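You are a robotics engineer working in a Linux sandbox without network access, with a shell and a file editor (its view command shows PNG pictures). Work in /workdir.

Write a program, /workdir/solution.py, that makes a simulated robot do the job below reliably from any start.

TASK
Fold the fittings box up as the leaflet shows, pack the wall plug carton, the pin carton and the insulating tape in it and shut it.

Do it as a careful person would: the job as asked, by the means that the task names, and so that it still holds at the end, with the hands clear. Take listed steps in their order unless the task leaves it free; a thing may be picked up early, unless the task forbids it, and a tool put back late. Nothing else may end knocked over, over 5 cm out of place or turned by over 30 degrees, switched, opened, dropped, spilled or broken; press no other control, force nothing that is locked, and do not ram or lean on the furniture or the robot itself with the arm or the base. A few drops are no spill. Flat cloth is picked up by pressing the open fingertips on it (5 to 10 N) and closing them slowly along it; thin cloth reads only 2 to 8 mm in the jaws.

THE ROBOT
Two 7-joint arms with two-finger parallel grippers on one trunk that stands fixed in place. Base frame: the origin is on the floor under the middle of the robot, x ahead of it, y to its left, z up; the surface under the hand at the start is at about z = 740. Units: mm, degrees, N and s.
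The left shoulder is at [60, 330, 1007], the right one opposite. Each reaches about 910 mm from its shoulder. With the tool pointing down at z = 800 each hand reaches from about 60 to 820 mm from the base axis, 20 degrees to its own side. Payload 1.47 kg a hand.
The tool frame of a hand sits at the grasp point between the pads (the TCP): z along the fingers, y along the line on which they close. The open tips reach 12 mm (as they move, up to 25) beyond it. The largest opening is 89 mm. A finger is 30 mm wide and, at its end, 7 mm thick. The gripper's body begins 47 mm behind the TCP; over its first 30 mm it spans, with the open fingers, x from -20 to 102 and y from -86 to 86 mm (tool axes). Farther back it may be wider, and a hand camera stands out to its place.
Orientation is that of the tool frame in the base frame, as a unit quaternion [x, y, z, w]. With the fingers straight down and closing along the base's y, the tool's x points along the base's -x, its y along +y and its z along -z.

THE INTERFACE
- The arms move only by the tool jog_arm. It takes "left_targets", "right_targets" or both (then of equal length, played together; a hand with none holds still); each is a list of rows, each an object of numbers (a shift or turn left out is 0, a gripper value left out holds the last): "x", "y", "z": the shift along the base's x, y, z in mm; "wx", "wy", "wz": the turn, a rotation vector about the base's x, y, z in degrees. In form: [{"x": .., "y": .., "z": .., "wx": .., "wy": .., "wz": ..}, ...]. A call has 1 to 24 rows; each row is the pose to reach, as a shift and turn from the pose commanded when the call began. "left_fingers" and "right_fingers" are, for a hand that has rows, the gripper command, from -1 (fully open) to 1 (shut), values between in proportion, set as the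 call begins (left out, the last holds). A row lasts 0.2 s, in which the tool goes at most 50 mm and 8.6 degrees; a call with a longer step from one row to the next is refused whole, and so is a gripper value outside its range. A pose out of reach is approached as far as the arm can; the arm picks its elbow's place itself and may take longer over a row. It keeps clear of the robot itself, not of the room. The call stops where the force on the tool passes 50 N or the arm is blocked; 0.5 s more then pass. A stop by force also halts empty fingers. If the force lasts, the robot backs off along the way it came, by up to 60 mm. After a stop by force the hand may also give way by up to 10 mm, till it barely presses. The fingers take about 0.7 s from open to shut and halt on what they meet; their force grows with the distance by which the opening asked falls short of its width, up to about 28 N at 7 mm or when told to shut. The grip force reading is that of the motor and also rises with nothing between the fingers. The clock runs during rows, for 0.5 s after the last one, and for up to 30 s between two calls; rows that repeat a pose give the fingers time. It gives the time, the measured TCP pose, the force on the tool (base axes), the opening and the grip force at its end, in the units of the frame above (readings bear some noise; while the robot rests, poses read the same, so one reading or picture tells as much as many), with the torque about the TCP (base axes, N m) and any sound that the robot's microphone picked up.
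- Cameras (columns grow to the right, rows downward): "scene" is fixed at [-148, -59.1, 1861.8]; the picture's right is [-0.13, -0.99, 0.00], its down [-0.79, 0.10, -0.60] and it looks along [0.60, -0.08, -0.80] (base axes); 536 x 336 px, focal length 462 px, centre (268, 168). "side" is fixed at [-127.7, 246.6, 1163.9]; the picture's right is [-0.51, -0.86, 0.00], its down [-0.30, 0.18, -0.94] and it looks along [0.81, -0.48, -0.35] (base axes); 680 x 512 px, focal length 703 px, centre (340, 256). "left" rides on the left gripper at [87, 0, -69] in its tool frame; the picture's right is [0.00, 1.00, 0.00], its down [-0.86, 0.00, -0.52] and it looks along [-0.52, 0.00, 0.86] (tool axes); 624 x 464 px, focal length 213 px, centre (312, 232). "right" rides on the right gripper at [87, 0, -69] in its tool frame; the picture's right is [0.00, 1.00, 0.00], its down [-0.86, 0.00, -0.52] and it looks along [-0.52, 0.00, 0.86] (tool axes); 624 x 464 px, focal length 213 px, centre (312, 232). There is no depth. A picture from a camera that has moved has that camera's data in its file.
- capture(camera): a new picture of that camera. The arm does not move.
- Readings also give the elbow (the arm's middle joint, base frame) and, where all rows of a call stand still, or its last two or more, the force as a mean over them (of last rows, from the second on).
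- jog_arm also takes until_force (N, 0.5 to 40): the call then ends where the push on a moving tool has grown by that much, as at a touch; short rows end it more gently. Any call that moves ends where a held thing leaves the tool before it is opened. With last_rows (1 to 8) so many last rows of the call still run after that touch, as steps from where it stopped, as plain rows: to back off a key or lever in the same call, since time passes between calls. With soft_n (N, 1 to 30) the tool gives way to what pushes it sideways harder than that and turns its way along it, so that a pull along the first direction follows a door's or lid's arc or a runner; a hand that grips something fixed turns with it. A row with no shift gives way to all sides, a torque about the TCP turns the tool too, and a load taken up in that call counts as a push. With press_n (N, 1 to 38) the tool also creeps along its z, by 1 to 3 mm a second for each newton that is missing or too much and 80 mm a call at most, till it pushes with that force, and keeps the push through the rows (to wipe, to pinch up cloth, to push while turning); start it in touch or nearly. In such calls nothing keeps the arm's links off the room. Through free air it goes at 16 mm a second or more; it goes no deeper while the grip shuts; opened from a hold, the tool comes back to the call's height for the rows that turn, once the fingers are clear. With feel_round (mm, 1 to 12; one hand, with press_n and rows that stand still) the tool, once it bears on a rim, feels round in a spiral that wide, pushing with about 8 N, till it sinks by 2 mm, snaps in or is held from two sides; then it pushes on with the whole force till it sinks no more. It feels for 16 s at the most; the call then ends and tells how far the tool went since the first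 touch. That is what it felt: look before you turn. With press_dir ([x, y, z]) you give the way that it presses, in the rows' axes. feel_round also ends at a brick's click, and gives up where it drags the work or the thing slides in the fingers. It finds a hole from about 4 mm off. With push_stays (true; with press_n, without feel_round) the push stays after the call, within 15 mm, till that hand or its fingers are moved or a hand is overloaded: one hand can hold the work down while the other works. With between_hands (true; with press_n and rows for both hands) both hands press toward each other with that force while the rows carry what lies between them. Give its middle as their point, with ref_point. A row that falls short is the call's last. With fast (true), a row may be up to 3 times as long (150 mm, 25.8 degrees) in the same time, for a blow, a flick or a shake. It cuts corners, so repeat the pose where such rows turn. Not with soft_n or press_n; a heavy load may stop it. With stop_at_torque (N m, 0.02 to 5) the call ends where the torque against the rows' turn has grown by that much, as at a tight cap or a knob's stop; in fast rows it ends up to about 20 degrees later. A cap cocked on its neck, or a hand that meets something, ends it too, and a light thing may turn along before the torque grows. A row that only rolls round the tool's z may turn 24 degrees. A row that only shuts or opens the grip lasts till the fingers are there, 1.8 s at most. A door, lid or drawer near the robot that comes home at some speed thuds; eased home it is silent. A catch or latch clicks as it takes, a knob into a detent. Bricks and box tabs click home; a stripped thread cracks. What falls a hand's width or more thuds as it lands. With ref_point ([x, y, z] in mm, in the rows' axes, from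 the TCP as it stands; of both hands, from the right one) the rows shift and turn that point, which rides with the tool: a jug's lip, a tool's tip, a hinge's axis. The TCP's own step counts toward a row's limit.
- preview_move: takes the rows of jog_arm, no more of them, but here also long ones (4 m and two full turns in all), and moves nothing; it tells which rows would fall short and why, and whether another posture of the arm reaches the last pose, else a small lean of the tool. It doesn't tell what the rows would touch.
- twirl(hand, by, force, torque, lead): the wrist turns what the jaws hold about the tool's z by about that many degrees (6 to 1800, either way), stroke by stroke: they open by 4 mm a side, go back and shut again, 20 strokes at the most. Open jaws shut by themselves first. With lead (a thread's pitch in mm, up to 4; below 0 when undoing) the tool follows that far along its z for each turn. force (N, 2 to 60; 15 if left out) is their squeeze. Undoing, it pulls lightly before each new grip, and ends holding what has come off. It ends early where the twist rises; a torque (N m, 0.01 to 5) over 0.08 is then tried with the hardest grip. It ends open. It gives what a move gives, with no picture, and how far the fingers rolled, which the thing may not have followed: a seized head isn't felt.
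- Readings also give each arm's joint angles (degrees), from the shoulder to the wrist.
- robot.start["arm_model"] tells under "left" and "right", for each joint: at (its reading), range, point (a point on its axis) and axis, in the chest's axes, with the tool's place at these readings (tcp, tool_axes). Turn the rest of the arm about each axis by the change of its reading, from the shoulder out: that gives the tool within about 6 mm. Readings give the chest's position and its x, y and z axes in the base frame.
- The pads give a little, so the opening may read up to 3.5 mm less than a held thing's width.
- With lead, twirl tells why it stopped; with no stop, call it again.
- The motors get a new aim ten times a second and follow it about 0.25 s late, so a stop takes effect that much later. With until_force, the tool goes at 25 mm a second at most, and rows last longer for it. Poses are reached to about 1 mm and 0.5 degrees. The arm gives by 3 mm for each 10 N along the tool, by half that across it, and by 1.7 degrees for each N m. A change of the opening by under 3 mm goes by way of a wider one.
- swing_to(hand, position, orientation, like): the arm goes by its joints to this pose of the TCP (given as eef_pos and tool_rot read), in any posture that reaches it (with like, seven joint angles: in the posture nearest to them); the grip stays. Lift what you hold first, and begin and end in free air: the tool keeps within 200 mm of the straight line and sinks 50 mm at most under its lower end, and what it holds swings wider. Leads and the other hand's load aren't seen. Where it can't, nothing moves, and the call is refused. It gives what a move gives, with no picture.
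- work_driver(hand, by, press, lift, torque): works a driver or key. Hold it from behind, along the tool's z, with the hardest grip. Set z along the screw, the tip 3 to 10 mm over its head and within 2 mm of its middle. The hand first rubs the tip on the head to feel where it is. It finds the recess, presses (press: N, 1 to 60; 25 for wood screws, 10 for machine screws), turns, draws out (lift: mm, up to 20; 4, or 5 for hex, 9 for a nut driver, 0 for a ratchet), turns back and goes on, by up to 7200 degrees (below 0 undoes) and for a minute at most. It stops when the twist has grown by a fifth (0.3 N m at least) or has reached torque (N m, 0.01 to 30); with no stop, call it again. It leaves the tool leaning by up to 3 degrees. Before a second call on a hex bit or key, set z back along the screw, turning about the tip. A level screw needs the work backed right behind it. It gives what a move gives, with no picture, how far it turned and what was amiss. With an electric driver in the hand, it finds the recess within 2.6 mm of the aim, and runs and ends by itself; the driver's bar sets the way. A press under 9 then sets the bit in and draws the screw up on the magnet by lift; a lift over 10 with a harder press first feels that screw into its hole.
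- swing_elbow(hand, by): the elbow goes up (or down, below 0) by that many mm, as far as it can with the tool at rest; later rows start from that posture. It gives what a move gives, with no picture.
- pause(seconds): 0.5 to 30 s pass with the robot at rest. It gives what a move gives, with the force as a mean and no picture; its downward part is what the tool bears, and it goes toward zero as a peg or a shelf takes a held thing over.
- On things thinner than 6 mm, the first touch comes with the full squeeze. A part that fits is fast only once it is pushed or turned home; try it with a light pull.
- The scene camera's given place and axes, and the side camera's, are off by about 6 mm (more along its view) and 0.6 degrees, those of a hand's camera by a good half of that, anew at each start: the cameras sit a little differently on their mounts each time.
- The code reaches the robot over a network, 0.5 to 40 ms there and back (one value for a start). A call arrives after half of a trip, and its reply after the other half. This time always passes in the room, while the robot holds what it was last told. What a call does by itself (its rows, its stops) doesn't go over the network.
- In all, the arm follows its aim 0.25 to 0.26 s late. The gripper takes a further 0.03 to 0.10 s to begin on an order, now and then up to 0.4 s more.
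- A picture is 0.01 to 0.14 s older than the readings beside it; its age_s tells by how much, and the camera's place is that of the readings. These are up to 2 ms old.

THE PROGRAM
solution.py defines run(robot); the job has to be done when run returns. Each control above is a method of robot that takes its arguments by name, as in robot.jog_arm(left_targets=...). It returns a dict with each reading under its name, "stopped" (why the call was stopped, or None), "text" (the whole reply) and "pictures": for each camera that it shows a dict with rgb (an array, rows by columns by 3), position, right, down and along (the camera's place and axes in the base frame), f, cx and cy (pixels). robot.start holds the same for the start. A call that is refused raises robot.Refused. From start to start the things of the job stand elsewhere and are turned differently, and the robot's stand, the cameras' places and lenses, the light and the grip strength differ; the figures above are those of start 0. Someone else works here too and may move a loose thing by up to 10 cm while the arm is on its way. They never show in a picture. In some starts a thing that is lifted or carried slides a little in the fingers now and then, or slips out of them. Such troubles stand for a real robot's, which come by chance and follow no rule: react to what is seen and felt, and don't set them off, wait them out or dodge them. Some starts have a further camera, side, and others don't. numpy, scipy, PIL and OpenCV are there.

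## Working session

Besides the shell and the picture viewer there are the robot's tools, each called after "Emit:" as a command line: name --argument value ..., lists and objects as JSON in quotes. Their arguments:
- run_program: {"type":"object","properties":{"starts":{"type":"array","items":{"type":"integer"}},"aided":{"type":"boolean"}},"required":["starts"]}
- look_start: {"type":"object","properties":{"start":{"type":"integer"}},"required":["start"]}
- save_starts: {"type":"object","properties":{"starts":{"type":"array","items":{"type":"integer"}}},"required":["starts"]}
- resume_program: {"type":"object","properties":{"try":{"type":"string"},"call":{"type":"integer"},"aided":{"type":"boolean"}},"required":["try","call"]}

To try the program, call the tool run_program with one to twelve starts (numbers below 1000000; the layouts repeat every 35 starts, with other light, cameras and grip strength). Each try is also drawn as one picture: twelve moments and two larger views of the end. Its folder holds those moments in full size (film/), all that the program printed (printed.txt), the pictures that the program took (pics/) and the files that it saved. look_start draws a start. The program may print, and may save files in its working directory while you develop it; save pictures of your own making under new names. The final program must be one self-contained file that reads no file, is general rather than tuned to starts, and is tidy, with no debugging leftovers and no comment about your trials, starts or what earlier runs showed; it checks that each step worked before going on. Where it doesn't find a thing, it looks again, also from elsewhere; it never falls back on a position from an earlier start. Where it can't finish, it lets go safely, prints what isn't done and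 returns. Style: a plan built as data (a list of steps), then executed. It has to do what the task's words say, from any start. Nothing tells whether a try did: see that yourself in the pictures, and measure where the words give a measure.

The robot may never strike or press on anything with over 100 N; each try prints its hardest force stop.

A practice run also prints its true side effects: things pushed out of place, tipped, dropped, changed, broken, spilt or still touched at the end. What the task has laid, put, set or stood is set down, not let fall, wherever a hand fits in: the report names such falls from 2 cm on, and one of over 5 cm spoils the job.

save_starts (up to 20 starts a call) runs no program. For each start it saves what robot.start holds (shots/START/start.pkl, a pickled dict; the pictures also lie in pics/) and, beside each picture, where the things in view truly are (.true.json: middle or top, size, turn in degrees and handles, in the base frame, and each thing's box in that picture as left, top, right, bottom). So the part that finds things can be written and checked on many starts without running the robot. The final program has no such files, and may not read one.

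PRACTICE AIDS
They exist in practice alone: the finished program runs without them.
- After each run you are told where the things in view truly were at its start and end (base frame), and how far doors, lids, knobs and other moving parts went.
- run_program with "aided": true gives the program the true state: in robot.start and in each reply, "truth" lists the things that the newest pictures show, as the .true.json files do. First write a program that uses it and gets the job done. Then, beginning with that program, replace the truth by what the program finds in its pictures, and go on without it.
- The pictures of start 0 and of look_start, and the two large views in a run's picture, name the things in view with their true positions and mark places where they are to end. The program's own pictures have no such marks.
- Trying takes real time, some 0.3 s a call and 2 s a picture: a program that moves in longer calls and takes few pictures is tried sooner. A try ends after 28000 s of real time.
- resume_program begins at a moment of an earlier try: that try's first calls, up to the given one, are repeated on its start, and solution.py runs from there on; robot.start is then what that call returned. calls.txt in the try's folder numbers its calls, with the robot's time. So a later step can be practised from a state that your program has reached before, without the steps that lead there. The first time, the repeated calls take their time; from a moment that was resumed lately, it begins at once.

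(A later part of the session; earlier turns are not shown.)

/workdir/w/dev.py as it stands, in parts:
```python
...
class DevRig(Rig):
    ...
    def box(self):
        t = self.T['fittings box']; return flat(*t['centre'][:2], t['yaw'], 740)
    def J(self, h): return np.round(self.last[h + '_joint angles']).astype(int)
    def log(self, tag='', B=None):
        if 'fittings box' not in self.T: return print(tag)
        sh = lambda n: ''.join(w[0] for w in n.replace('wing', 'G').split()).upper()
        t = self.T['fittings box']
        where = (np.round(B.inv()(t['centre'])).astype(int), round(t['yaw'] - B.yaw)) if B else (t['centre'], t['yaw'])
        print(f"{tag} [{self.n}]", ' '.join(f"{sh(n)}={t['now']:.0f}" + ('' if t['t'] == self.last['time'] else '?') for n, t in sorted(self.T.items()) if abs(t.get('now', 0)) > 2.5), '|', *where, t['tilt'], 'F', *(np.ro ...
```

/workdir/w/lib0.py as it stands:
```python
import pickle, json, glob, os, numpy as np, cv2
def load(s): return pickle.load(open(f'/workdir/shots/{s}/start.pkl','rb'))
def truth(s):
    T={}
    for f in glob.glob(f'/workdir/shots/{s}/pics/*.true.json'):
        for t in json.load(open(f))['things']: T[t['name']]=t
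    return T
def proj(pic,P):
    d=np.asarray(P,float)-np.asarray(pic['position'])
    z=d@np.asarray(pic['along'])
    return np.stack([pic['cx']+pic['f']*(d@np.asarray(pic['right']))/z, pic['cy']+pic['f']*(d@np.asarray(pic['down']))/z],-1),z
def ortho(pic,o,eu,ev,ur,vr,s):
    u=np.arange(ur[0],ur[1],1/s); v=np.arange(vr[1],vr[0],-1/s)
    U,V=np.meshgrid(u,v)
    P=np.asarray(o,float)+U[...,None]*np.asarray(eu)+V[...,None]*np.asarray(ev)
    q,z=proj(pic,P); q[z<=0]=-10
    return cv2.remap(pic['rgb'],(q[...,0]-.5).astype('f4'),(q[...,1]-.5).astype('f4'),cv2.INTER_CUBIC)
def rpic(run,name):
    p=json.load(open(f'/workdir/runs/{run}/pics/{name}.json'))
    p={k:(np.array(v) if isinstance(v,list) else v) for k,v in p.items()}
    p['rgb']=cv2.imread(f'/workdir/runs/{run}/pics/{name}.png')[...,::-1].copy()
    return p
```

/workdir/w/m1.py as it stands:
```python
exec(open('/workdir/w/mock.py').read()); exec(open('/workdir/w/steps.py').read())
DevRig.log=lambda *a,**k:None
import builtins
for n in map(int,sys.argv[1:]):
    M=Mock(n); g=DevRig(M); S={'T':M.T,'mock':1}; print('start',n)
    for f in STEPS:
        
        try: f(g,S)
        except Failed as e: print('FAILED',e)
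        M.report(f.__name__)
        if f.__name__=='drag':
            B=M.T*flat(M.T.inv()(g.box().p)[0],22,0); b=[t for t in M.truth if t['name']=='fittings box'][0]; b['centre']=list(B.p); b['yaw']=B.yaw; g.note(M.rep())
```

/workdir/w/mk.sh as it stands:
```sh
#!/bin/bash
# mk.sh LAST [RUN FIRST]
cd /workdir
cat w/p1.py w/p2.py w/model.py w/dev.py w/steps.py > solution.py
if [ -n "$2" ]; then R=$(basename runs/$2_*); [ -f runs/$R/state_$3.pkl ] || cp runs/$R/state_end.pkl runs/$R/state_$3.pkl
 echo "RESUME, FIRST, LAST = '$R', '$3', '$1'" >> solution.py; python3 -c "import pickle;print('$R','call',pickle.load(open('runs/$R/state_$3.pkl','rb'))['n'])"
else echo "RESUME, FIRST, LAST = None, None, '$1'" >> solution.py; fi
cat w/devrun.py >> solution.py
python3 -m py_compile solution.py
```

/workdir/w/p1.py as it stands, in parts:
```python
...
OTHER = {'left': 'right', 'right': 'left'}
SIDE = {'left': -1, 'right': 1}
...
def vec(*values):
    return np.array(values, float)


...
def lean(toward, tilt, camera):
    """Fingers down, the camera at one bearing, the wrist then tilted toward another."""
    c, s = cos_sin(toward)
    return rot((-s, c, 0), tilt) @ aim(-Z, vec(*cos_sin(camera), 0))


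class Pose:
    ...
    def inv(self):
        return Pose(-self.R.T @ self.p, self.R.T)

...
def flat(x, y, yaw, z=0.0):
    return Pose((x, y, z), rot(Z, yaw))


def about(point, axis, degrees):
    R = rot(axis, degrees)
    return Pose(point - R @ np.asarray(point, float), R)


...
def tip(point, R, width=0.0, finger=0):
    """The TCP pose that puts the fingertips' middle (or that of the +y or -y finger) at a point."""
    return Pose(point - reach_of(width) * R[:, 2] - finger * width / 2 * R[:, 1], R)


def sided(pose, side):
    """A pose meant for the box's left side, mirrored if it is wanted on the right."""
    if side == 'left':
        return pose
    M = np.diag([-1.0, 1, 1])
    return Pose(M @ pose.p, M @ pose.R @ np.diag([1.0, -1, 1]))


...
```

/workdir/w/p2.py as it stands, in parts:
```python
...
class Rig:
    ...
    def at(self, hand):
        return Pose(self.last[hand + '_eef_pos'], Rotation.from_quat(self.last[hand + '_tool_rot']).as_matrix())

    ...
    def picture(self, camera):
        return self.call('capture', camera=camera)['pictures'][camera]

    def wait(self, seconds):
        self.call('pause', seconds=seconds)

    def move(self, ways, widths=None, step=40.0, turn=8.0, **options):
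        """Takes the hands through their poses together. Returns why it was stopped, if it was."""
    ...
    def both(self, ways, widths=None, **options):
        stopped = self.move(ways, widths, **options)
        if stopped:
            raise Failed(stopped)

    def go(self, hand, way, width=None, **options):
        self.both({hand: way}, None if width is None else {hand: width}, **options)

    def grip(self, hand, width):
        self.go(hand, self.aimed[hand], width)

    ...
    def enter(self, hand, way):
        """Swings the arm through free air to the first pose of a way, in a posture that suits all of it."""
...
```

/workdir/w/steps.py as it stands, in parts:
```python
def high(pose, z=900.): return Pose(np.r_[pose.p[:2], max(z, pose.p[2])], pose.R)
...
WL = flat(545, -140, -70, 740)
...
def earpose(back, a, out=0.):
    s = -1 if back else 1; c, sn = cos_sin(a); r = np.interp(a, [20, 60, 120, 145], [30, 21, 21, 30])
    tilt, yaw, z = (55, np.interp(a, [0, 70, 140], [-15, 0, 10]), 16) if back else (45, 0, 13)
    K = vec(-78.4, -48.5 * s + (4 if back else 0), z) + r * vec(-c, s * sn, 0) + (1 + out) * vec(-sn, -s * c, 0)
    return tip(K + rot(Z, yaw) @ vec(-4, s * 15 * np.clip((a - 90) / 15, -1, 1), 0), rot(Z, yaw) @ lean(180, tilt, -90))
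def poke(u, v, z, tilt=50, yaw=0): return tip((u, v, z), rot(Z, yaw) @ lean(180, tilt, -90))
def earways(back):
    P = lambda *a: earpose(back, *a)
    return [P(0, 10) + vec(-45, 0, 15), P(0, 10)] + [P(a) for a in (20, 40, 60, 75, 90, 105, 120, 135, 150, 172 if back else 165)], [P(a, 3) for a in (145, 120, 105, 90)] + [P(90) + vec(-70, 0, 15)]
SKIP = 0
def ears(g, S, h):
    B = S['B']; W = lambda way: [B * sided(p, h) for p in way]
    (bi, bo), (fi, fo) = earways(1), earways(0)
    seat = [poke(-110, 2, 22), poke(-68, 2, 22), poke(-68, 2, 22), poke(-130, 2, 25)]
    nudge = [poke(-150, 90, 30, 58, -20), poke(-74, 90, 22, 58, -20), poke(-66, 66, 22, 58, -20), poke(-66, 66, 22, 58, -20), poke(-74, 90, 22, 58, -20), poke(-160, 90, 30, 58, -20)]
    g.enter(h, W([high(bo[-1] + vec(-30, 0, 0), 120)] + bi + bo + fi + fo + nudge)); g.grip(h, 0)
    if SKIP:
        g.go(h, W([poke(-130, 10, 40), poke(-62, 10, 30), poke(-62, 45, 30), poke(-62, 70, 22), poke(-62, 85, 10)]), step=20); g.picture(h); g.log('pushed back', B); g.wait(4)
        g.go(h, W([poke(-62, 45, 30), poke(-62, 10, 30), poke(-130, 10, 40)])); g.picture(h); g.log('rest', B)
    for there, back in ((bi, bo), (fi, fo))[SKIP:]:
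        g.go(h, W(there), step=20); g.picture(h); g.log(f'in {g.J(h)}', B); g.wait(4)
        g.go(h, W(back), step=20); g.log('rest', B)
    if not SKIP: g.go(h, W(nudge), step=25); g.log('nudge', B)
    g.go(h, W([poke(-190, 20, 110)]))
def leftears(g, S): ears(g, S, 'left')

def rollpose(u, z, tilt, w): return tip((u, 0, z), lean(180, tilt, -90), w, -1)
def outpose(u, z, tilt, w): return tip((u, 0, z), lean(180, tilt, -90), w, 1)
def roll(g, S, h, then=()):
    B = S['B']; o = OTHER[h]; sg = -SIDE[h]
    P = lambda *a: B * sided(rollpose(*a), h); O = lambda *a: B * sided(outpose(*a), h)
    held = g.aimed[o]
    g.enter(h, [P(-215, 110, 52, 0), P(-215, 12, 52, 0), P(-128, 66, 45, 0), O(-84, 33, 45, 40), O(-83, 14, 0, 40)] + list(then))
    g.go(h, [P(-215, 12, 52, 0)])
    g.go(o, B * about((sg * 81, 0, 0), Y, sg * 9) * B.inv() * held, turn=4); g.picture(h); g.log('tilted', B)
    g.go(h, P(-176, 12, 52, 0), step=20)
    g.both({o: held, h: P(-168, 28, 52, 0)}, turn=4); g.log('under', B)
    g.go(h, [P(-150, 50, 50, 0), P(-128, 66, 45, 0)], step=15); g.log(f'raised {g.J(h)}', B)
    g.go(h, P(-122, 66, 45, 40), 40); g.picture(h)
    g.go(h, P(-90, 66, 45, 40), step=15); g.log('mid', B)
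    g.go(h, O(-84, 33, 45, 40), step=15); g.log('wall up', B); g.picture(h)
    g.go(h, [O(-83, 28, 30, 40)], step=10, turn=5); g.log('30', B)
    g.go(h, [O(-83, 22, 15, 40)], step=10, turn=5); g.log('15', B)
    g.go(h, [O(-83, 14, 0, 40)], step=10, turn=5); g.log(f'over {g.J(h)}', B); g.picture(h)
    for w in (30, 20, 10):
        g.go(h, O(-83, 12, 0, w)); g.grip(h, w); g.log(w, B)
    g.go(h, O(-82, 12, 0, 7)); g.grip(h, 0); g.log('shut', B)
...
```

Emit:
resume_program --try "024_start27" --call 39 --aided true

```text
start 27: the program ran to its end; ended at 98 s after 12 calls; force stops 0; side effects: fit box left front ear is still touched; fit box left back ear is still touched; picture: runs/033_start27/film.png
truly, at the start (base frame, mm): fittings box middle [538.0, -137.0, 741.0], turned -51.0 degrees; wall plug carton middle [522.0, 113.0, 749.0], turned -44.0 degrees; fittings box inside top [541.0, -135.0, 742.0], turned -51.0 degrees; pin carton middle [876.0, -188.0, 748.0], turned 31.0 degrees; insulating tape middle [551.0, 251.0, 748.0], turned -9.0 degrees; fittings box front wall middle [480.0, -184.0, 741.0], turned to 0.0 degrees (shut 90.0, open 0.0); fittings box left front ear middle [419.0, -105.0, 741.0], turned to -0.0 degrees (shut 90.0, open 0.0); fittings box left outer wall middle [471.0, -54.0, 741.0], turned to -0.0 degrees (shut 90.0, open 0.0); fittings box left wall top middle [453.0, -32.0, 741.0], turned to -0.0 degrees (shut 90.0, open 0.0); fittings box right front ear middle [543.0, -260.0, 741.0], turned to -0.0 degrees (shut 90.0, open 0.0); fittings box left inner wall middle [436.0, -10.0, 741.0], turned to -0.0 degrees (shut 90.0, open 0.0); fittings box right outer wall middle [604.0, -221.0, 741.0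], turned to -0.0 degrees (shut 90.0, open 0.0); fittings box back wall middle [596.0, -91.0, 741.0], turned to -0.0 degrees (shut 90.0, open 0.0); fittings box left back ear middle [532.0, -14.0, 741.0], turned to 0.0 degrees (shut 90.0, open 0.0); fittings box right wall top middle [622.0, -243.0, 741.0], turned to -0.0 degrees (shut 90.0, open 0.0); fittings box right back ear middle [656.0, -169.0, 741.0], turned to 0.0 degrees (shut 90.0, open 0.0)
truly, at the end (base frame, mm): fittings box middle [543.0, -143.0, 743.0], turned -70.0 degrees; wall plug carton middle [522.0, 113.0, 749.0], turned -44.0 degrees; fittings box inside top [547.0, -141.0, 744.0], turned -70.0 degrees; pin carton middle [876.0, -188.0, 748.0], turned 31.0 degrees; insulating tape middle [551.0, 251.0, 748.0], turned -9.0 degrees; fittings box left back ear middle [546.0, -58.0, 768.0], turned to 89.5 degrees (shut 90.0, open 0.0); fittings box left front ear middle [489.0, -79.0, 770.0], turned to 89.3 degrees (shut 90.0, open 0.0); fittings box left outer wall middle [506.0, -42.0, 743.0], turned to 0.2 degrees (shut 90.0, open 0.0); fittings box right front ear middle [532.0, -252.0, 770.0], turned to 0.1 degrees (shut 90.0, open 0.0); fittings box front wall middle [497.0, -159.0, 771.0], turned to 86.5 degrees (shut 90.0, open 0.0); fittings box left wall top middle [496.0, -16.0, 743.0], turned to -0.0 degrees (shut 90.0, open 0.0); fittings box right outer wall middle [580.0, -243.0, 744.0], turned to 0.6 degrees (shut 90.0, open 0.0); fittings box left lid wing middle [574.0, -33.0, 840.0], turned to -1.1 degrees (shut 90.0, open 0.0); fittings box left inner wall middle [486.0, 10.0, 743.0], turned to -0.0 degrees (shut 90.0, open 0.0); fittings box back wall middle [593.0, -124.0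, 767.0], turned to 82.8 degrees (shut 90.0, open 0.0); fittings box right wall top middle [590.0, -269.0, 744.0], turned to -0.1 degrees (shut 90.0, open 0.0)
truly, parts that move: fittings box front wall turns from 90 (shut) to 0 (open) degrees: 0 at the start, 0 to 88.2 on the way, 86.5 at the end; fittings box left front ear turns from 90 (shut) to 0 (open) degrees: -0 at the start, -0 to 93.9 on the way, 89.3 at the end; fittings box left outer wall turns from 90 (shut) to 0 (open) degrees: -0 at the start, -0 to 0.2 on the way, 0.2 at the end; fittings box left wall top turns from 90 (shut) to 0 (open) degrees: -0 at the start, -0 to -0 on the way, -0 at the end; fittings box right front ear turns from 90 (shut) to 0 (open) degrees: -0 at the start, -0 to 0.1 on the way, 0.1 at the end; fittings box left inner wall turns from 90 (shut) to 0 (open) degrees: -0 at the start, -0 to -0 on the way, -0 at the end; fittings box right outer wall turns from 90 (shut) to 0 (open) degrees: -0 at the start, -0 to 0.6 on the way, 0.6 at the end; fittings box back wall turns from 90 (shut) to 0 (open) degrees: -0 at the start, -0 to 82.8 on the way, 82.8 at the end
== earpinch call 39
astride [ 61  37 -14 106 -48  35 -69] [43] BW=75 FW=88 LBE=95 LFE=94 | [3 0 3] 0 1 F [-1  0  0] [0 0 1] w 23.8 2.0
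pinched [44] BW=75 FW=88 LBE=89 LFE=89 | [ 2 -1  3] 0 1 F [ 0 -1  0] [0 1 1] w 2.2 2.0
8 [0.2, -0.38, 0.01] [45] BW=75 FW=86 LBE=89 LFE=89 | [2 0 3] 0 3 F [ 1 -1  4] [-3  1  5] w 2.2 2.0
16 [0.18, -0.35, -0.03] [46] BW=77 FW=86 LBE=89 LFE=89 | [2 0 3] 0 3 F [2 0 4] [-3  1  4] w 2.2 2.0
24 [0.07, -0.31, -0.05] [47] BW=80 FW=86 LBE=89 LFE=89 | [ 2 -1  3] 1 3 F [2 1 3] [-3  0  5] w 2.2 2.0
32 [0.12, -0.27, -0.04] [48] BW=83 FW=87 LBE=89 LFE=89 | [ 2 -1  3] 1 3 F [4 0 3] [-3  1  4] w 2.2 2.0
R open [50] BW=83 FW=86 LBE=90 LFE=89 | [ 2 -3  3] 0 3 F [1 0 4] [0 0 0] w 2.2 24.7
== end call 51
```

```bash
cd /workdir
python3 - <<'E'
s=open('w/steps.py').read()
s=s[:s.index('def earways(')]
s+='''def earways(back):
    P = lambda *a: earpose(back, *a)
    return [P(0, 10) + vec(-45, 0, 15), P(0, 10)] + [P(a) for a in (20, 40, 60, 75, 90, 105, 120, 135, 150, 172 if back else 165)], [P(a, 3) for a in (145, 120, 105, 90)] + [P(90) + vec(-70, 0, 15)]
def seen(g):
    B = g.box(); return B
def ears(g, S, h, nudging):
    B = S['B'] = seen(g); W = lambda way: [B * sided(p, h) for p in way]
    (bi, bo), (fi, fo) = earways(1), earways(0)
    N = lambda u, v, z: poke(u, v, z, 58, -20)
    nudge = [N(-150, 90, 30), N(-74, 90, 24), N(-66, 70, 26), N(-66, 63, 26), N(-66, 63, 26), N(-66, 66, 26), N(-66, 70, 26), N(-66, 74, 26), N(-74, 90, 24), N(-160, 90, 30)] if nudging else []
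    g.enter(h, W([high(bo[-1] + vec(-30, 0, 0), 120)] + bi + bo + fi + fo + nudge)); g.grip(h, 0)
    for there, back in ((bi, bo), (fi, fo)):
        g.go(h, W(there), step=20); g.picture(h); g.log(f'in {g.J(h)}', B); g.wait(4)
        g.go(h, W(back), step=20); g.log('rest', B)
    if nudging:
        g.go(h, W(nudge[:5]), step=25); g.picture(h); g.log('nudge', B); g.go(h, W(nudge[5:]), step=25); g.picture(h); g.log('nudged', B)
    g.go(h, W([poke(-190, 20, 110)]))
def leftears(g, S): ears(g, S, 'left', True)
WR = flat(520, -80, -100, 740)
def let_go(g, h, w):
    g.move({h: g.aimed[h]}, {h: w}); g.aimed[h] = g.at(h)
def earpinch(g, S):
    h = 'left'; B = S['B'] = seen(g)
    P = tip((-77.5, 9, 16), lean(-90, 38, -90)); A = lambda d: about((-78, -7, 26), X, -d) * P + vec(0, 0, -4)
    g.enter(h, [B * P + 80 * Z, B * P, B * A(38), WR * A(38)])
    g.go(h, B * P + 50 * Z, 24); g.go(h, B * P, step=20); g.picture(h); g.log(f'astride {g.J(h)}', B)
    g.grip(h, 0); g.log('pinched', B)
    for d in (0, 10, 20, 30, 38):
        g.go(h, B * A(d), turn=4); g.log(f"{d}", B)
    let_go(g, 'right', 25); g.go('right', g.aimed['right'] + 110 * Z); g.go(h, g.aimed[h] + 3 * Z); g.picture(h); g.log('R open', B)
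    g.go('right', g.aimed['right'] + B.R @ vec(80, -60, 40))
    shift(g, S, h, WR)
def shift(g, S, h, W):
    held = seen(g).inv() * g.aimed[h]
    g.go(h, W * held); g.picture(h); g.log(f'moved {g.J(h)}', W); S['B'] = W
def rightears(g, S): ears(g, S, 'right', False)

def rollpose(u, z, tilt, w): return tip((u, 0, z), lean(180, tilt, -90), w, -1)
def outpose(u, z, tilt, w): return tip((u, 0, z), lean(180, tilt, -90), w, 1)
def roll(g, S, h, then=()):
    B = S['B'] = seen(g); o = OTHER[h]; sg = -SIDE[h]
    P = lambda *a: B * sided(rollpose(*a), h); O = lambda *a: B * sided(outpose(*a), h)
    held = g.aimed[o]
    g.enter(h, [P(-215, 110, 52, 0), P(-215, 12, 52, 0), P(-128, 66, 45, 0), O(-84, 33, 45, 40), O(-83, 14, 0, 40)] + [W * sided(outpose(-82, 25, 0, 7), h) for W in then])
    g.go(h, [P(-215, 12, 52, 0)], 0)
    g.go(o, B * about((sg * 81, 0, 0), Y, sg * 9) * B.inv() * held, turn=4); g.picture(h); g.log('tilted', B)
    g.go(h, P(-176, 12, 52, 0), step=20)
    g.both({o: held, h: P(-168, 28, 52, 0)}, turn=4); g.log('under', B)
    g.go(h, [P(-150, 50, 50, 0), P(-128, 66, 45, 0)], step=15); g.log(f'raised {g.J(h)}', B)
    g.go(h, P(-122, 66, 45, 40), 40)
    g.go(h, P(-90, 66, 45, 40), step=15); g.log('mid', B)
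    g.go(h, O(-84.5, 33, 45, 40), step=15); g.log('wall up', B)
    g.go(h, [O(-83, 28, 30, 40), O(-83, 22, 15, 40)], step=10, turn=5); g.log('15', B)
    g.go(h, [O(-83, 14, 0, 40)], step=10, turn=5); g.log(f'over {g.J(h)}', B); g.picture(h)
    g.go(h, O(-82.5, 12, 0, 20), 20); g.grip(h, 20); g.log(20, B)
    g.go(h, O(-82, 12, 0, 7), 0); g.grip(h, 0); g.log('shut', B)
    g.grip(h, 20); g.go(h, O(-88, 70, 0, 20)); g.log('open', B); g.picture(h)
    g.go(h, O(-78, 62, 0, 0), 0); g.go(h, O(-78, 46, 0, 0), step=5); g.log('ridge', B)
    g.go(h, O(-78, 66, 0, 0)); g.log('off', B)
def wallhold(g, S, h):
    B = seen(g); P = B * sided(tip((-78.5, 0, 22), lean(0, 0, -90)), h)
    g.go(h, P + 45 * Z, 24); g.go(h, P, step=20); g.grip(h, 0); g.log('wall held', B)
def rightroll(g, S):
    roll(g, S, 'right', [WL]); wallhold(g, S, 'right')
    let_go(g, 'left', 24); g.go('left', g.aimed['left'] + 110 * Z); g.picture('left'); g.log('L open', S['B'])
    g.go('left', g.aimed['left'] + S['B'].R @ vec(-80, -30, 30))
    shift(g, S, 'right', WL)
def leftroll(g, S):
    roll(g, S, 'left'); let_go(g, 'right', 24); g.go('right', g.aimed['right'] + 110 * Z); g.go('left', g.aimed['left'] + 70 * Z); g.wait(3); g.picture('left'); g.picture('right'); g.log('free', S['B'])

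STEPS = [drag, pinch, backwall, frontwall, leftears, earpinch, rightears, rightroll, leftroll]
'''
open('w/steps.py','w').write(s)
s=open('w/m1.py').read()
s=s.replace("        try: f(g,S)","        if f.__name__=='leftears': seen=lambda g:S['B']\n        try: f(g,S)")
open('w/m1.py','w').write(s)
E
time python3 w/m1.py 27; w/mk.sh leftroll 024 leftears
```

```text
start 27
drag       t=12 {} [ 43   0  -7 131  10  30 -22] [-18 -25   5 136   2  69  31]
pinch      t=19 {'rswingz': 90} [ 43   0  -7 131  10  30 -22] [-12  48 -11 143 115 102 -96]
backwall   t=35 {} [ 43   0  -7 131  10  30 -22] [-16  48  -8 142 112  99 -96]
frontwall  t=42 {} [ 43   0  -7 131  10  30 -22] [ 28  20 -18 124  31  44  57]
leftears   t=73 {'lleaf': 31, 'lswingz': 120} [ 44   7 -22 137  95  36 141] [ 28  20 -18 124  31  44  57]
  posture left [ 65.  28. -16. 107. -45.  42. -75.] cost 26
earpinch   t=88 {'lswingz': 83} [  21   37   16  101  -14   44 -146] [ 24  -2 -27 123  14  65  61]
rightears  t=114 {'rswingz': 120} [  21   37   16  101  -14   44 -146] [ -7  11  -9 131  60  64 134]
  posture right [ 47.  27. -73. 132.  73.  87. 122.] cost 83
rightroll  t=142 {'rswingz': 97, 'rJ7': 0} [  12   13   18  110   -5   57 -158] [ 69  49 -64 112  54  57 138]
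  posture left [-29.  27.  32. 137. -91. -35. -65.] cost 197
leftroll   t=169 {'arms': -18, 'lswingz': 110, 'ldq': -35} [ -1  45  60  86 -40  72 -96] [ 76  41 -76 108  43  68 144]
024_start27 call 26
real	0m1.731s
user	0m1.829s
sys	0m0.044s
```

Emit:
resume_program --try "024_start27" --call 26 --aided true

```text
start 27: the program ran to its end; ended at 192 s after 104 calls; force stops 0; side effects: none; picture: runs/034_start27/film.png
truly, at the start (base frame, mm): fittings box middle [538.0, -137.0, 741.0], turned -51.0 degrees; wall plug carton middle [522.0, 113.0, 749.0], turned -44.0 degrees; fittings box inside top [541.0, -135.0, 742.0], turned -51.0 degrees; pin carton middle [876.0, -188.0, 748.0], turned 31.0 degrees; insulating tape middle [551.0, 251.0, 748.0], turned -9.0 degrees; fittings box front wall middle [480.0, -184.0, 741.0], turned to 0.0 degrees (shut 90.0, open 0.0); fittings box left front ear middle [419.0, -105.0, 741.0], turned to -0.0 degrees (shut 90.0, open 0.0); fittings box left outer wall middle [471.0, -54.0, 741.0], turned to -0.0 degrees (shut 90.0, open 0.0); fittings box left wall top middle [453.0, -32.0, 741.0], turned to -0.0 degrees (shut 90.0, open 0.0); fittings box right front ear middle [543.0, -260.0, 741.0], turned to -0.0 degrees (shut 90.0, open 0.0); fittings box left inner wall middle [436.0, -10.0, 741.0], turned to -0.0 degrees (shut 90.0, open 0.0); fittings box right outer wall middle [604.0, -221.0, 741.0], turned to -0.0 degrees (shut 90.0, open 0.0); fittings box back wall middle [596.0, -91.0, 741.0], turned to -0.0 degrees (shut 90.0, open 0.0); fittings box left back ear middle [532.0, -14.0, 741.0], turned to 0.0 degrees (shut 90.0, open 0.0); fittings box right wall top middle [622.0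, -243.0, 741.0], turned to -0.0 degrees (shut 90.0, open 0.0); fittings box right back ear middle [656.0, -169.0, 741.0], turned to 0.0 degrees (shut 90.0, open 0.0)
truly, at the end (base frame, mm): fittings box middle [545.0, -140.0, 741.0], turned -70.0 degrees; wall plug carton middle [534.0, 139.0, 749.0], turned -11.0 degrees; fittings box inside top [549.0, -139.0, 742.0], turned -70.0 degrees; pin carton middle [876.0, -188.0, 748.0], turned 31.0 degrees; insulating tape middle [551.0, 251.0, 748.0], turned -9.0 degrees; fittings box right lid wing middle [629.0, -207.0, 841.0], turned to -0.8 degrees (shut 90.0, open 0.0); fittings box left lid wing middle [567.0, -35.0, 841.0], turned to -0.6 degrees (shut 90.0, open 0.0); fittings box tuck flap middle [603.0, -119.0, 910.0], turned to 0.0 degrees (shut 90.0, open 0.0); fittings box right wall top middle [572.0, -214.0, 793.0], turned to 94.7 degrees (shut 90.0, open 0.0); fittings box left wall top middle [518.0, -66.0, 793.0], turned to 90.3 degrees (shut 90.0, open 0.0); fittings box lid middle [598.0, -121.0, 840.0], turned to -1.3 degrees (shut 90.0, open 0.0); fittings box right inner wall middle [571.0, -211.0, 767.0], turned to 84.5 degrees (shut 90.0, open 0.0); fittings box right outer wall middle [573.0, -216.0, 767.0], turned to 89.4 degrees (shut 90.0, open 0.0); fittings box right front ear middle [544.0, -224.0, 767.0], turned to 89.4 degrees (shut 90.0, open 0.0); fittings box right back ear middle [600.0, -204.0, 767.0], turned to 89.4 degrees (shut 90.0, open 0.0); fittings box left inner wall middle [519.0, -69.0, 768.0], turned to 88.9 degrees (shut 90.0, open 0.0)
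truly, parts that move: fittings box front wall turns from 90 (shut) to 0 (open) degrees: 0 at the start, 0 to 88.6 on the way, 85.4 at the end; fittings box left front ear turns from 90 (shut) to 0 (open) degrees: -0 at the start, -0 to 165.4 on the way, 89.3 at the end; fittings box left outer wall turns from 90 (shut) to 0 (open) degrees: -0 at the start, -0 to 91.8 on the way, 89.4 at the end; fittings box left wall top turns from 90 (shut) to 0 (open) degrees: -0 at the start, -0 to 96.9 on the way, 90.3 at the end; fittings box right front ear turns from 90 (shut) to 0 (open) degrees: -0 at the start, -0 to 159.8 on the way, 89.4 at the end; fittings box left inner wall turns from 90 (shut) to 0 (open) degrees: -0 at the start, -0 to 106 on the way, 88.9 at the end; fittings box right outer wall turns from 90 (shut) to 0 (open) degrees: -0 at the start, -0 to 90.8 on the way, 89.4 at the end; fittings box back wall turns from 90 (shut) to 0 (open) degrees: -0 at the start, -0 to 88.6 on the way, 86.5 at the end
? FW=86? LBE=90 LFE=89 L=-7? RBE=89 RFE=89 RIW=82 ROW=90 RWT=97 | [0 3 1] 1 0 F [0 0 0] [-1  0  0] w 2.4 0.0
wall held [95] BW=88? FW=86? LBE=90 LFE=89 L=-7? RBE=89 RFE=89 RIW=84 ROW=90 RWT=96 | [0 0 1] 0 0 F [-1  0  1] [0 0 0] w 2.4 6.6
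L open [98] BW=87 FW=86 LBE=90? LFE=89? RBE=89 RFE=89 RIW=84 ROW=90 RWT=96 | [1 2 1] 1 0 F [0 1 0] [0 0 1] w 23.9 6.6
moved [ 68  48 -63 111  54  56 138] [101] BW=87 FW=86 LBE=90? LFE=89? RBE=89 RFE=89 RIW=84 ROW=90 RWT=96 | [0 0 1] 0 0 F [ 0 -2  0] [-2 -1  4] w 23.9 6.6
== leftroll call 101
  posture left [-28.  27.  32. 137. -90. -35. -65.] cost 198
tilted [105] BW=87 FW=86 LBE=90? LFE=89? RBE=89 RFE=89 RIW=84 ROW=90 RWT=96 | [ 1  0 14] 0 9 F [0 0 0] [0 0 0] w 0.0 6.6
under [107] BW=87 FW=85 LBE=90? LFE=89? LIW=8 LOW=18 LWT=9 RBE=90 RFE=90 RIW=84 ROW=90 RWT=96 | [-1  0  3] 0 1 F [ 0  0 -1] [0 0 0] w 0.0 6.6
raised [-31  45  51 128 -78  -7 -76] [108] BW=87? FW=85? LBE=90? LFE=89 LIW=4 LOW=57 LWT=5 RBE=90 RFE=90 RIW=84 ROW=90 RWT=96 | [-1  0  2] 0 1 F [0 0 1] [ 0 -1  1] w 0.0 6.6
mid [110] BW=87? FW=85? LBE=90 LFE=89 LIW=3 LOW=86 LWT=4 RBE=89 RFE=89 RIW=84 ROW=90 RWT=96 | [0 0 2] 0 0 F [0 0 0] [-1 -1  0] w 40.0 6.6
wall up [111] BW=87? FW=85? LBE=118 LFE=108 LIW=8 LOW=92 LWT=65 RBE=89 RFE=89 RIW=84 ROW=90 RWT=96 | [0 1 1] 0 0 F [0 2 2] [ 0 -1  0] w 40.4 6.6
15 [112] BW=87? FW=85? LBE=95 LFE=93 LIW=33 LOW=89 LWT=92 RBE=89 RFE=89 RIW=84 ROW=90 RWT=96 | [0 0 1] 0 0 F [-1  1  1] [0 0 1] w 39.8 6.6
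over [  4  56  52  86 -49  62 -92] [113] BW=87? FW=85? LBE=92 LFE=94 LIW=44 LOW=91 LWT=97 RBE=89 RFE=89 RIW=84 ROW=90 RWT=96 | [0 0 1] 0 0 F [0 0 2] [ 1 -1  0] w 39.8 6.6
20 [116] BW=87? FW=85? LBE=89 LFE=89 LIW=65 LOW=89 LWT=97 RBE=89 RFE=89 RIW=84 ROW=90 RWT=96 | [-1  0  1] 0 0 F [ 0 -1  0] [0 1 0] w 20.0 6.6
shut [118] BW=87? FW=85? LBE=90 LFE=90 LIW=106 LOW=90 LWT=74 RBE=89 RFE=89 RIW=84 ROW=90 RWT=96 | [-1  0  1] 0 0 F [ 0 -2  0] [0 2 0] w 5.9 6.6
open [120] BW=87? FW=85? LBE=89 LFE=89 LIW=100 LOW=90 LWT=79 RBE=89 RFE=89 RIW=84 ROW=90 RWT=96 | [0 0 1] 0 0 F [0 0 0] [0 0 0] w 20.6 6.6
  TXT heard: click
ridge [123] BW=87? FW=85? LBE=91 LFE=91 LIW=89 LOW=91 LWT=90 RBE=89 RFE=89 RIW=84 ROW=90 RWT=96 | [0 0 1] 0 0 F [-3  1 12] [0 0 1] w 0.1 6.6
off [124] BW=87? FW=85? LBE=89 LFE=89 LIW=89 LOW=89 LWT=90 RBE=89 RFE=89 RIW=84 ROW=90 RWT=96 | [0 0 1] 0 0 F [0 0 0] [0 0 0] w 0.1 6.6
free [130] BW=86? FW=85? LBE=89? LFE=89? LIW=89 LOW=89? LWT=90 RBE=89 RFE=89 RIW=84 ROW=89 RWT=95 | [0 0 1] 0 0 F [0 0 0] [0 0 0] w 0.1 24.5
== end call 130
```

```bash
cd /workdir; cp w/steps.py w/steps_034.py; sed -e 's/LBE=[0-9]*? //; s/LFE=[0-9]*? //' runs/034_start27/printed.txt | head -46 | cut -c1-170
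```

```text
== leftears call 26
in [ 48  37 -12 112 134  32 125] [30] BW=69 FW=88 LBE=166 | [-1  0  3] 0 2 F [-1  0  0] [0 0 1] w 0.0 2.0
rest [32] BW=69 FW=88 LBE=96 | [-1  0  3] 0 1 F [ 1 -1  0] [0 0 1] w 0.0 2.0
in [ 50  33  -8 114 112  24 139] [34] BW=69 FW=88 LBE=96 LFE=165 | [-1 -1  3] 0 1 F [0 0 0] [ 0 -1 -1] w 0.0 2.0
rest [36] BW=69 FW=88 LBE=96 LFE=96 | [-1  0  3] 0 1 F [ 0  0 -1] [1 1 1] w 0.0 2.0
nudge [38] BW=87 FW=89 LBE=96 LFE=96 LLG=-3 L=-8 | [ 4 -1  2] -1 1 F [1 6 2] [-1 -5  0] w 0.0 2.0
nudged [40] BW=77 FW=88 LBE=96 LFE=96 L=-8? | [-1  0  3] 0 2 F [0 0 1] [ 0 -1  0] w 0.0 2.0
== earpinch call 41
  posture left [ 65.  28. -16. 106. -45.  42. -75.] cost 28
astride [ 63  38 -15 106 -50  36 -67] [45] BW=77 FW=88 LBE=96 LFE=96 | [0 1 3] 0 2 F [0 0 0] [0 1 0] w 23.9 2.0
pinched [46] BW=77 FW=88 LBE=90 LFE=90 | [0 0 3] 0 2 F [0 0 0] [0 0 1] w 2.4 2.0
0 [47] BW=77 FW=88 LBE=90 LFE=90 | [1 1 2] 0 1 F [-2  1  6] [ 1  0 -1] w 2.4 2.0
10 [48] BW=79 FW=87 LBE=91 LFE=91 | [1 1 3] 0 2 F [0 2 6] [-1 -1  2] w 2.4 2.0
20 [49] BW=82 FW=87 LBE=91 LFE=91 | [1 1 3] 0 2 F [1 2 5] [-1 -1  3] w 2.4 2.0
30 [50] BW=86 FW=88 LBE=91 LFE=91 | [1 0 2] 0 2 F [3 2 5] [-1 -2  1] w 2.4 2.0
38 [51] BW=88 FW=88 LBE=90 LFE=90 | [ 1 -1  3] 0 2 F [4 4 4] [-2 -2  3] w 2.4 2.0
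R open [55] BW=88 FW=88 LBE=90 LFE=90 L=-5 | [ 1 -6  3] 0 3 F [0 0 3] [0 0 0] w 2.4 25.0
moved [  19   37   19  100  -16   44 -144] [58] BW=88 FW=88 LBE=90 LFE=90 L=-5 | [ 1 -1  3] 0 2 F [1 0 3] [-1  0  0] w 2.4 25.0
== rightears call 58
in [  2  26   4 130  96  47 120] [62] BW=88 FW=88? LBE=90 LFE=90 L=-5? RBE=172 | [-2  2  2] 1 1 F [1 1 3] [0 0 0] w 2.4 0.1
rest [64] BW=88 FW=87 LBE=90 LFE=90 L=-5? RBE=171? | [-1  1  2] 1 1 F [1 1 2] [0 0 0] w 2.4 0.1
in [  6  19   4 136  83  41 126] [66] BW=88 FW=87 LBE=91 LFE=91 L=-5? RBE=99 RFE=160 | [-2 -1  2] 0 1 F [-1  1  3] [ 0 -1  0] w 2.4 0.1
rest [68] BW=88 FW=87 LBE=90 LFE=91 L=-5? RBE=99? RFE=159? | [-1 -1  2] 0 1 F [0 1 4] [0 0 1] w 2.4 0.1
== rightroll call 69
  posture right [ 47.  27. -73. 132.  73.  87. 122.] cost 77
tilted [73] BW=88 FW=87 LBE=90 LFE=90 LOW=9 L=-7 RBE=99? RFE=159? | [ 0  1 14] 0 9 F [-1  0  2] [ 0 -1  1] w 2.4 0.1
under [75] BW=88 FW=86 LBE=90 LFE=90 L=-7? RBE=99? RFE=159? RIW=8 ROW=19 RWT=8 | [0 2 2] 0 1 F [0 0 3] [ 0 -1  0] w 2.4 0.1
raised [ 59  26 -66 135  81  70 128] [76] BW=88 FW=86? LBE=90 LFE=90 L=-7? RBE=99? RFE=159? RIW=6 ROW=56 RWT=7 | [0 2 2] 0 1 F [1 0 0] [0 0 0] w 2.4 0.1
mid [78] BW=88? FW=86? LBE=90 LFE=90 L=-7? RBE=99 RFE=92 RIW=3 ROW=86 RWT=4 | [0 2 1] 0 1 F [ 0 -1  0] [-1 -1  0] w 2.4 39.9
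wall up [79] BW=88? FW=86? LBE=91 LFE=92 L=-7? RBE=103 RFE=97 RIW=9 ROW=91 RWT=65 | [-2  3  1] -1 0 F [2 2 0] [ 1 -2  2] w 2.4 40.4
15 [80] BW=88? FW=86 LBE=90 LFE=90 L=-7? RBE=97 RFE=92 RIW=25 ROW=90 RWT=98 | [0 2 1] 0 0 F [-1  0  1] [0 0 1] w 2.4 40.0
over [ 86  48 -68 121  58  54 174] [81] BW=88 FW=86 LBE=90 LFE=90 L=-7? RBE=94 RFE=92 RIW=37 ROW=90 RWT=102 | [0 2 1] 0 0 F [ 0 -1  0] [-1 -1  2] w 2.4 40.0
20 [84] BW=88? FW=86 LBE=90 LFE=90 L=-7? RBE=93 RFE=91 RIW=59 ROW=90 RWT=102 | [1 2 1] 0 0 F [-1 -1  1] [1 1 1] w 2.4 20.1
shut [86] BW=88? FW=86? LBE=90 LFE=90 L=-7? RBE=90 RFE=90 RIW=107 ROW=90 RWT=73 | [0 3 1] 0 0 F [0 0 1] [0 0 2] w 2.4 6.4
open [88] BW=88? FW=86? LBE=90 LFE=90 L=-7? RBE=89 RFE=89 RIW=98 ROW=90 RWT=81 | [0 3 1] 0 0 F [0 0 0] [0 1 0] w 2.4 20.5
  TXT heard: click
ridge [91] BW=88? FW=86? LBE=90 LFE=89 L=-7? RBE=89 RFE=89 RIW=82 ROW=90 RWT=97 | [0 3 1] 1 0 F [1 0 0] [-6  1 16] w 2.4 0.0
off [92] BW=88? FW=86? LBE=90 LFE=89 L=-7? RBE=89 RFE=89 RIW=82 ROW=90 RWT=97 | [0 3 1] 1 0 F [0 0 0] [-1  0  0] w 2.4 0.0
wall held [95] BW=88? FW=86? LBE=90 LFE=89 L=-7? RBE=89 RFE=89 RIW=84 ROW=90 RWT=96 | [0 0 1] 0 0 F [-1  0  1] [0 0 0] w 2.4 6.6
L open [98] BW=87 FW=86 RBE=89 RFE=89 RIW=84 ROW=90 RWT=96 | [1 2 1] 1 0 F [0 1 0] [0 0 1] w 23.9 6.6
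moved [ 68  48 -63 111  54  56 138] [101] BW=87 FW=86 RBE=89 RFE=89 RIW=84 ROW=90 RWT=96 | [0 0 1] 0 0 F [ 0 -2  0] [-2 -1  4] w 23.9 6.6
== leftroll call 101
  posture left [-28.  27.  32. 137. -90. -35. -65.] cost 198
tilted [105] BW=87 FW=86 RBE=89 RFE=89 RIW=84 ROW=90 RWT=96 | [ 1  0 14] 0 9 F [0 0 0] [0 0 0] w 0.0 6.6
under [107] BW=87 FW=85 LIW=8 LOW=18 LWT=9 RBE=90 RFE=90 RIW=84 ROW=90 RWT=96 | [-1  0  3] 0 1 F [ 0  0 -1] [0 0 0] w 0.0 6.6
raised [-31  45  51 128 -78  -7 -76] [108] BW=87? FW=85? LFE=89 LIW=4 LOW=57 LWT=5 RBE=90 RFE=90 RIW=84 ROW=90 RWT=96 | [-1  0  2] 0 1 F [0 0 1] [ 0 -1  1] w 0.0 6.6
```

View /workdir/runs/034_start27/film.png

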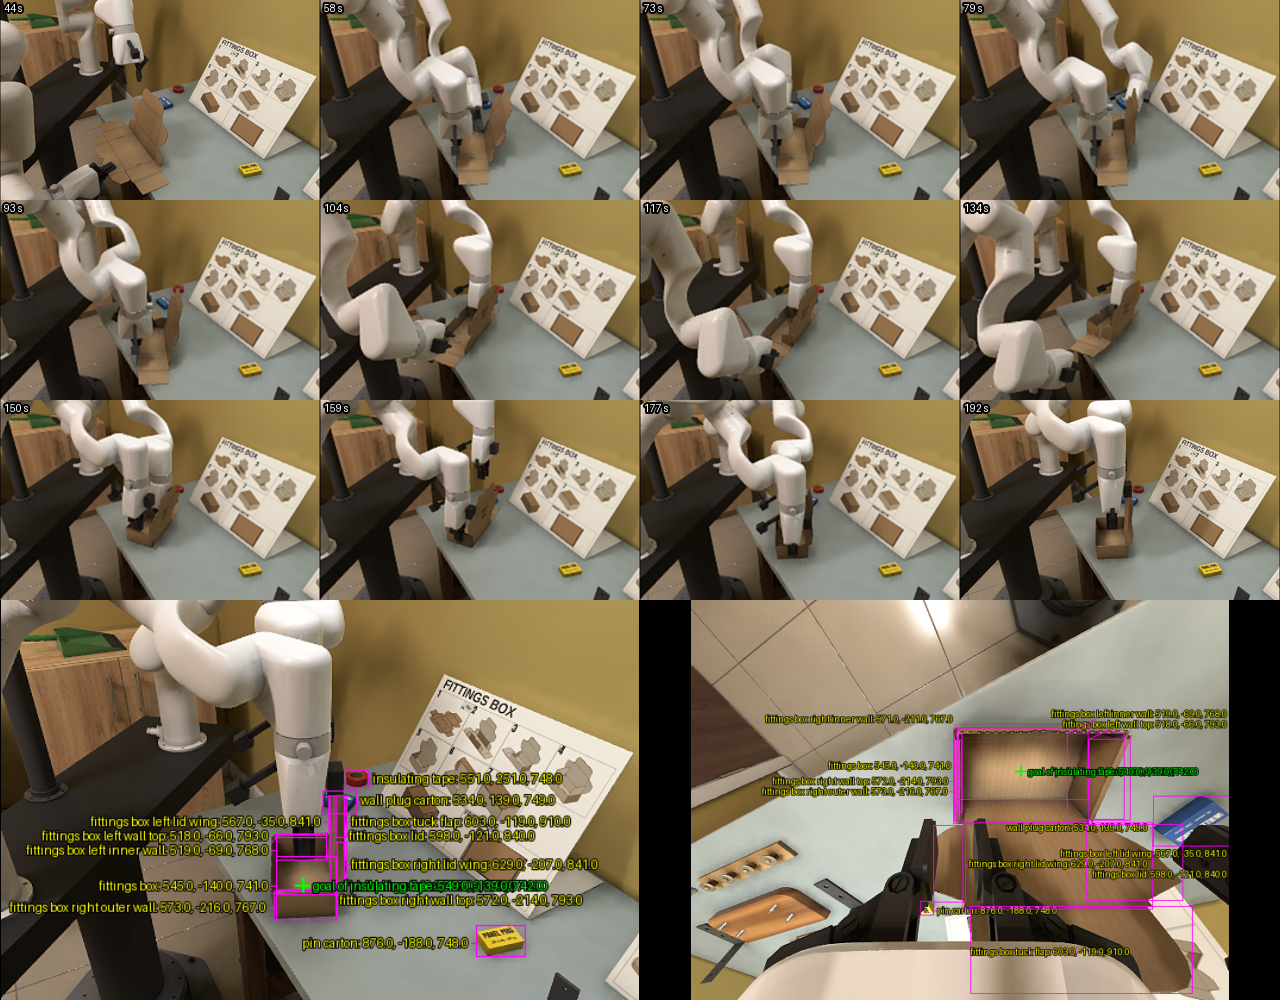

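```bash
cd /workdir; python3 - <<'E'
import sys; sys.path.insert(0,'w')
from lib0 import *
T=truth(27)
for k in T:
    if not any(w in k for w in ('wall ','ear','wing')) or 'plug' in k: print(k,{a:b for a,b in T[k].items() if a!='name'})
print([k for k in json.load(open(glob.glob('shots/27/pics/*scene.true.json')[0]))])
E
python3 - <<'E'
import cv2,sys
sys.path.insert(0,'/workdir/w')
from lib0 import *
import glob
print(sorted(glob.glob('/workdir/runs/034_start27/pics/*.png'))[-3:])
E
```

```text
fittings box {'centre': [538.0, -137.0, 741.0], 'size': [161.0, 97.0, 2.0], 'yaw': -51.0, 'tilt': 0, 'foot_top_z': [740.0, 742.0], 'box': [158, 195, 240, 264]}
wall plug carton {'centre': [522.0, 113.0, 749.0], 'size': [70.0, 44.0, 18.0], 'yaw': -44.0, 'tilt': 0, 'foot_top_z': [740.0, 758.0], 'box': [294, 210, 332, 246]}
fittings box inside {'top': [541.0, -135.0, 742.0], 'size': [122.0, 71.0], 'yaw': -51.0}
pin carton {'centre': [876.0, -188.0, 748.0], 'size': [60.0, 36.0, 17.0], 'yaw': 31.0, 'tilt': 0, 'foot_top_z': [740.0, 757.0], 'box': [213, 327, 224, 340]}
insulating tape {'centre': [551.0, 251.0, 748.0], 'size': [52.0, 52.0, 17.0], 'yaw': -9.0, 'tilt': 0, 'foot_top_z': [740.0, 757.0], 'box': [363, 227, 389, 251]}
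fittings box front wall {'centre': [480.0, -184.0, 741.0], 'moves': 'turns', 'axis': [-0.62, 0.78, 0.0], 'pivot': [500.0, -168.0, 741.0], 'now': 0.0, 'shut_open': [90.0, 0.0], 'box': [136, 175, 202, 237]}
fittings box left outer wall {'centre': [471.0, -54.0, 741.0], 'moves': 'turns', 'axis': [0.78, 0.62, 0.0], 'pivot': [487.0, -74.0, 741.0], 'now': -0.0, 'shut_open': [90.0, 0.0], 'box': [203, 178, 258, 228]}
fittings box left inner wall {'centre': [436.0, -10.0, 741.0], 'handles': [[425.0, 4.0, 741.0]], 'moves': 'turns', 'axis': [0.78, 0.62, 0.0], 'pivot': [452.0, -30.0, 741.0], 'now': -0.0, 'shut_open': [90.0, 0.0], 'box': [223, 162, 275, 212]}
fittings box right outer wall {'centre': [604.0, -221.0, 741.0], 'moves': 'turns', 'axis': [-0.78, -0.62, 0.0], 'pivot': [588.0, -200.0, 741.0], 'now': -0.0, 'shut_open': [90.0, 0.0], 'box': [145, 238, 195, 275]}
fittings box back wall {'centre': [596.0, -91.0, 741.0], 'moves': 'turns', 'axis': [0.62, -0.78, 0.0], 'pivot': [575.0, -107.0, 741.0], 'now': -0.0, 'shut_open': [90.0, 0.0], 'box': [196, 228, 257, 276]}
['time_s', 'things']
['/workdir/runs/034_start27/pics/148_left.png', '/workdir/runs/034_start27/pics/157_left.png', '/workdir/runs/034_start27/pics/158_right.png']
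```

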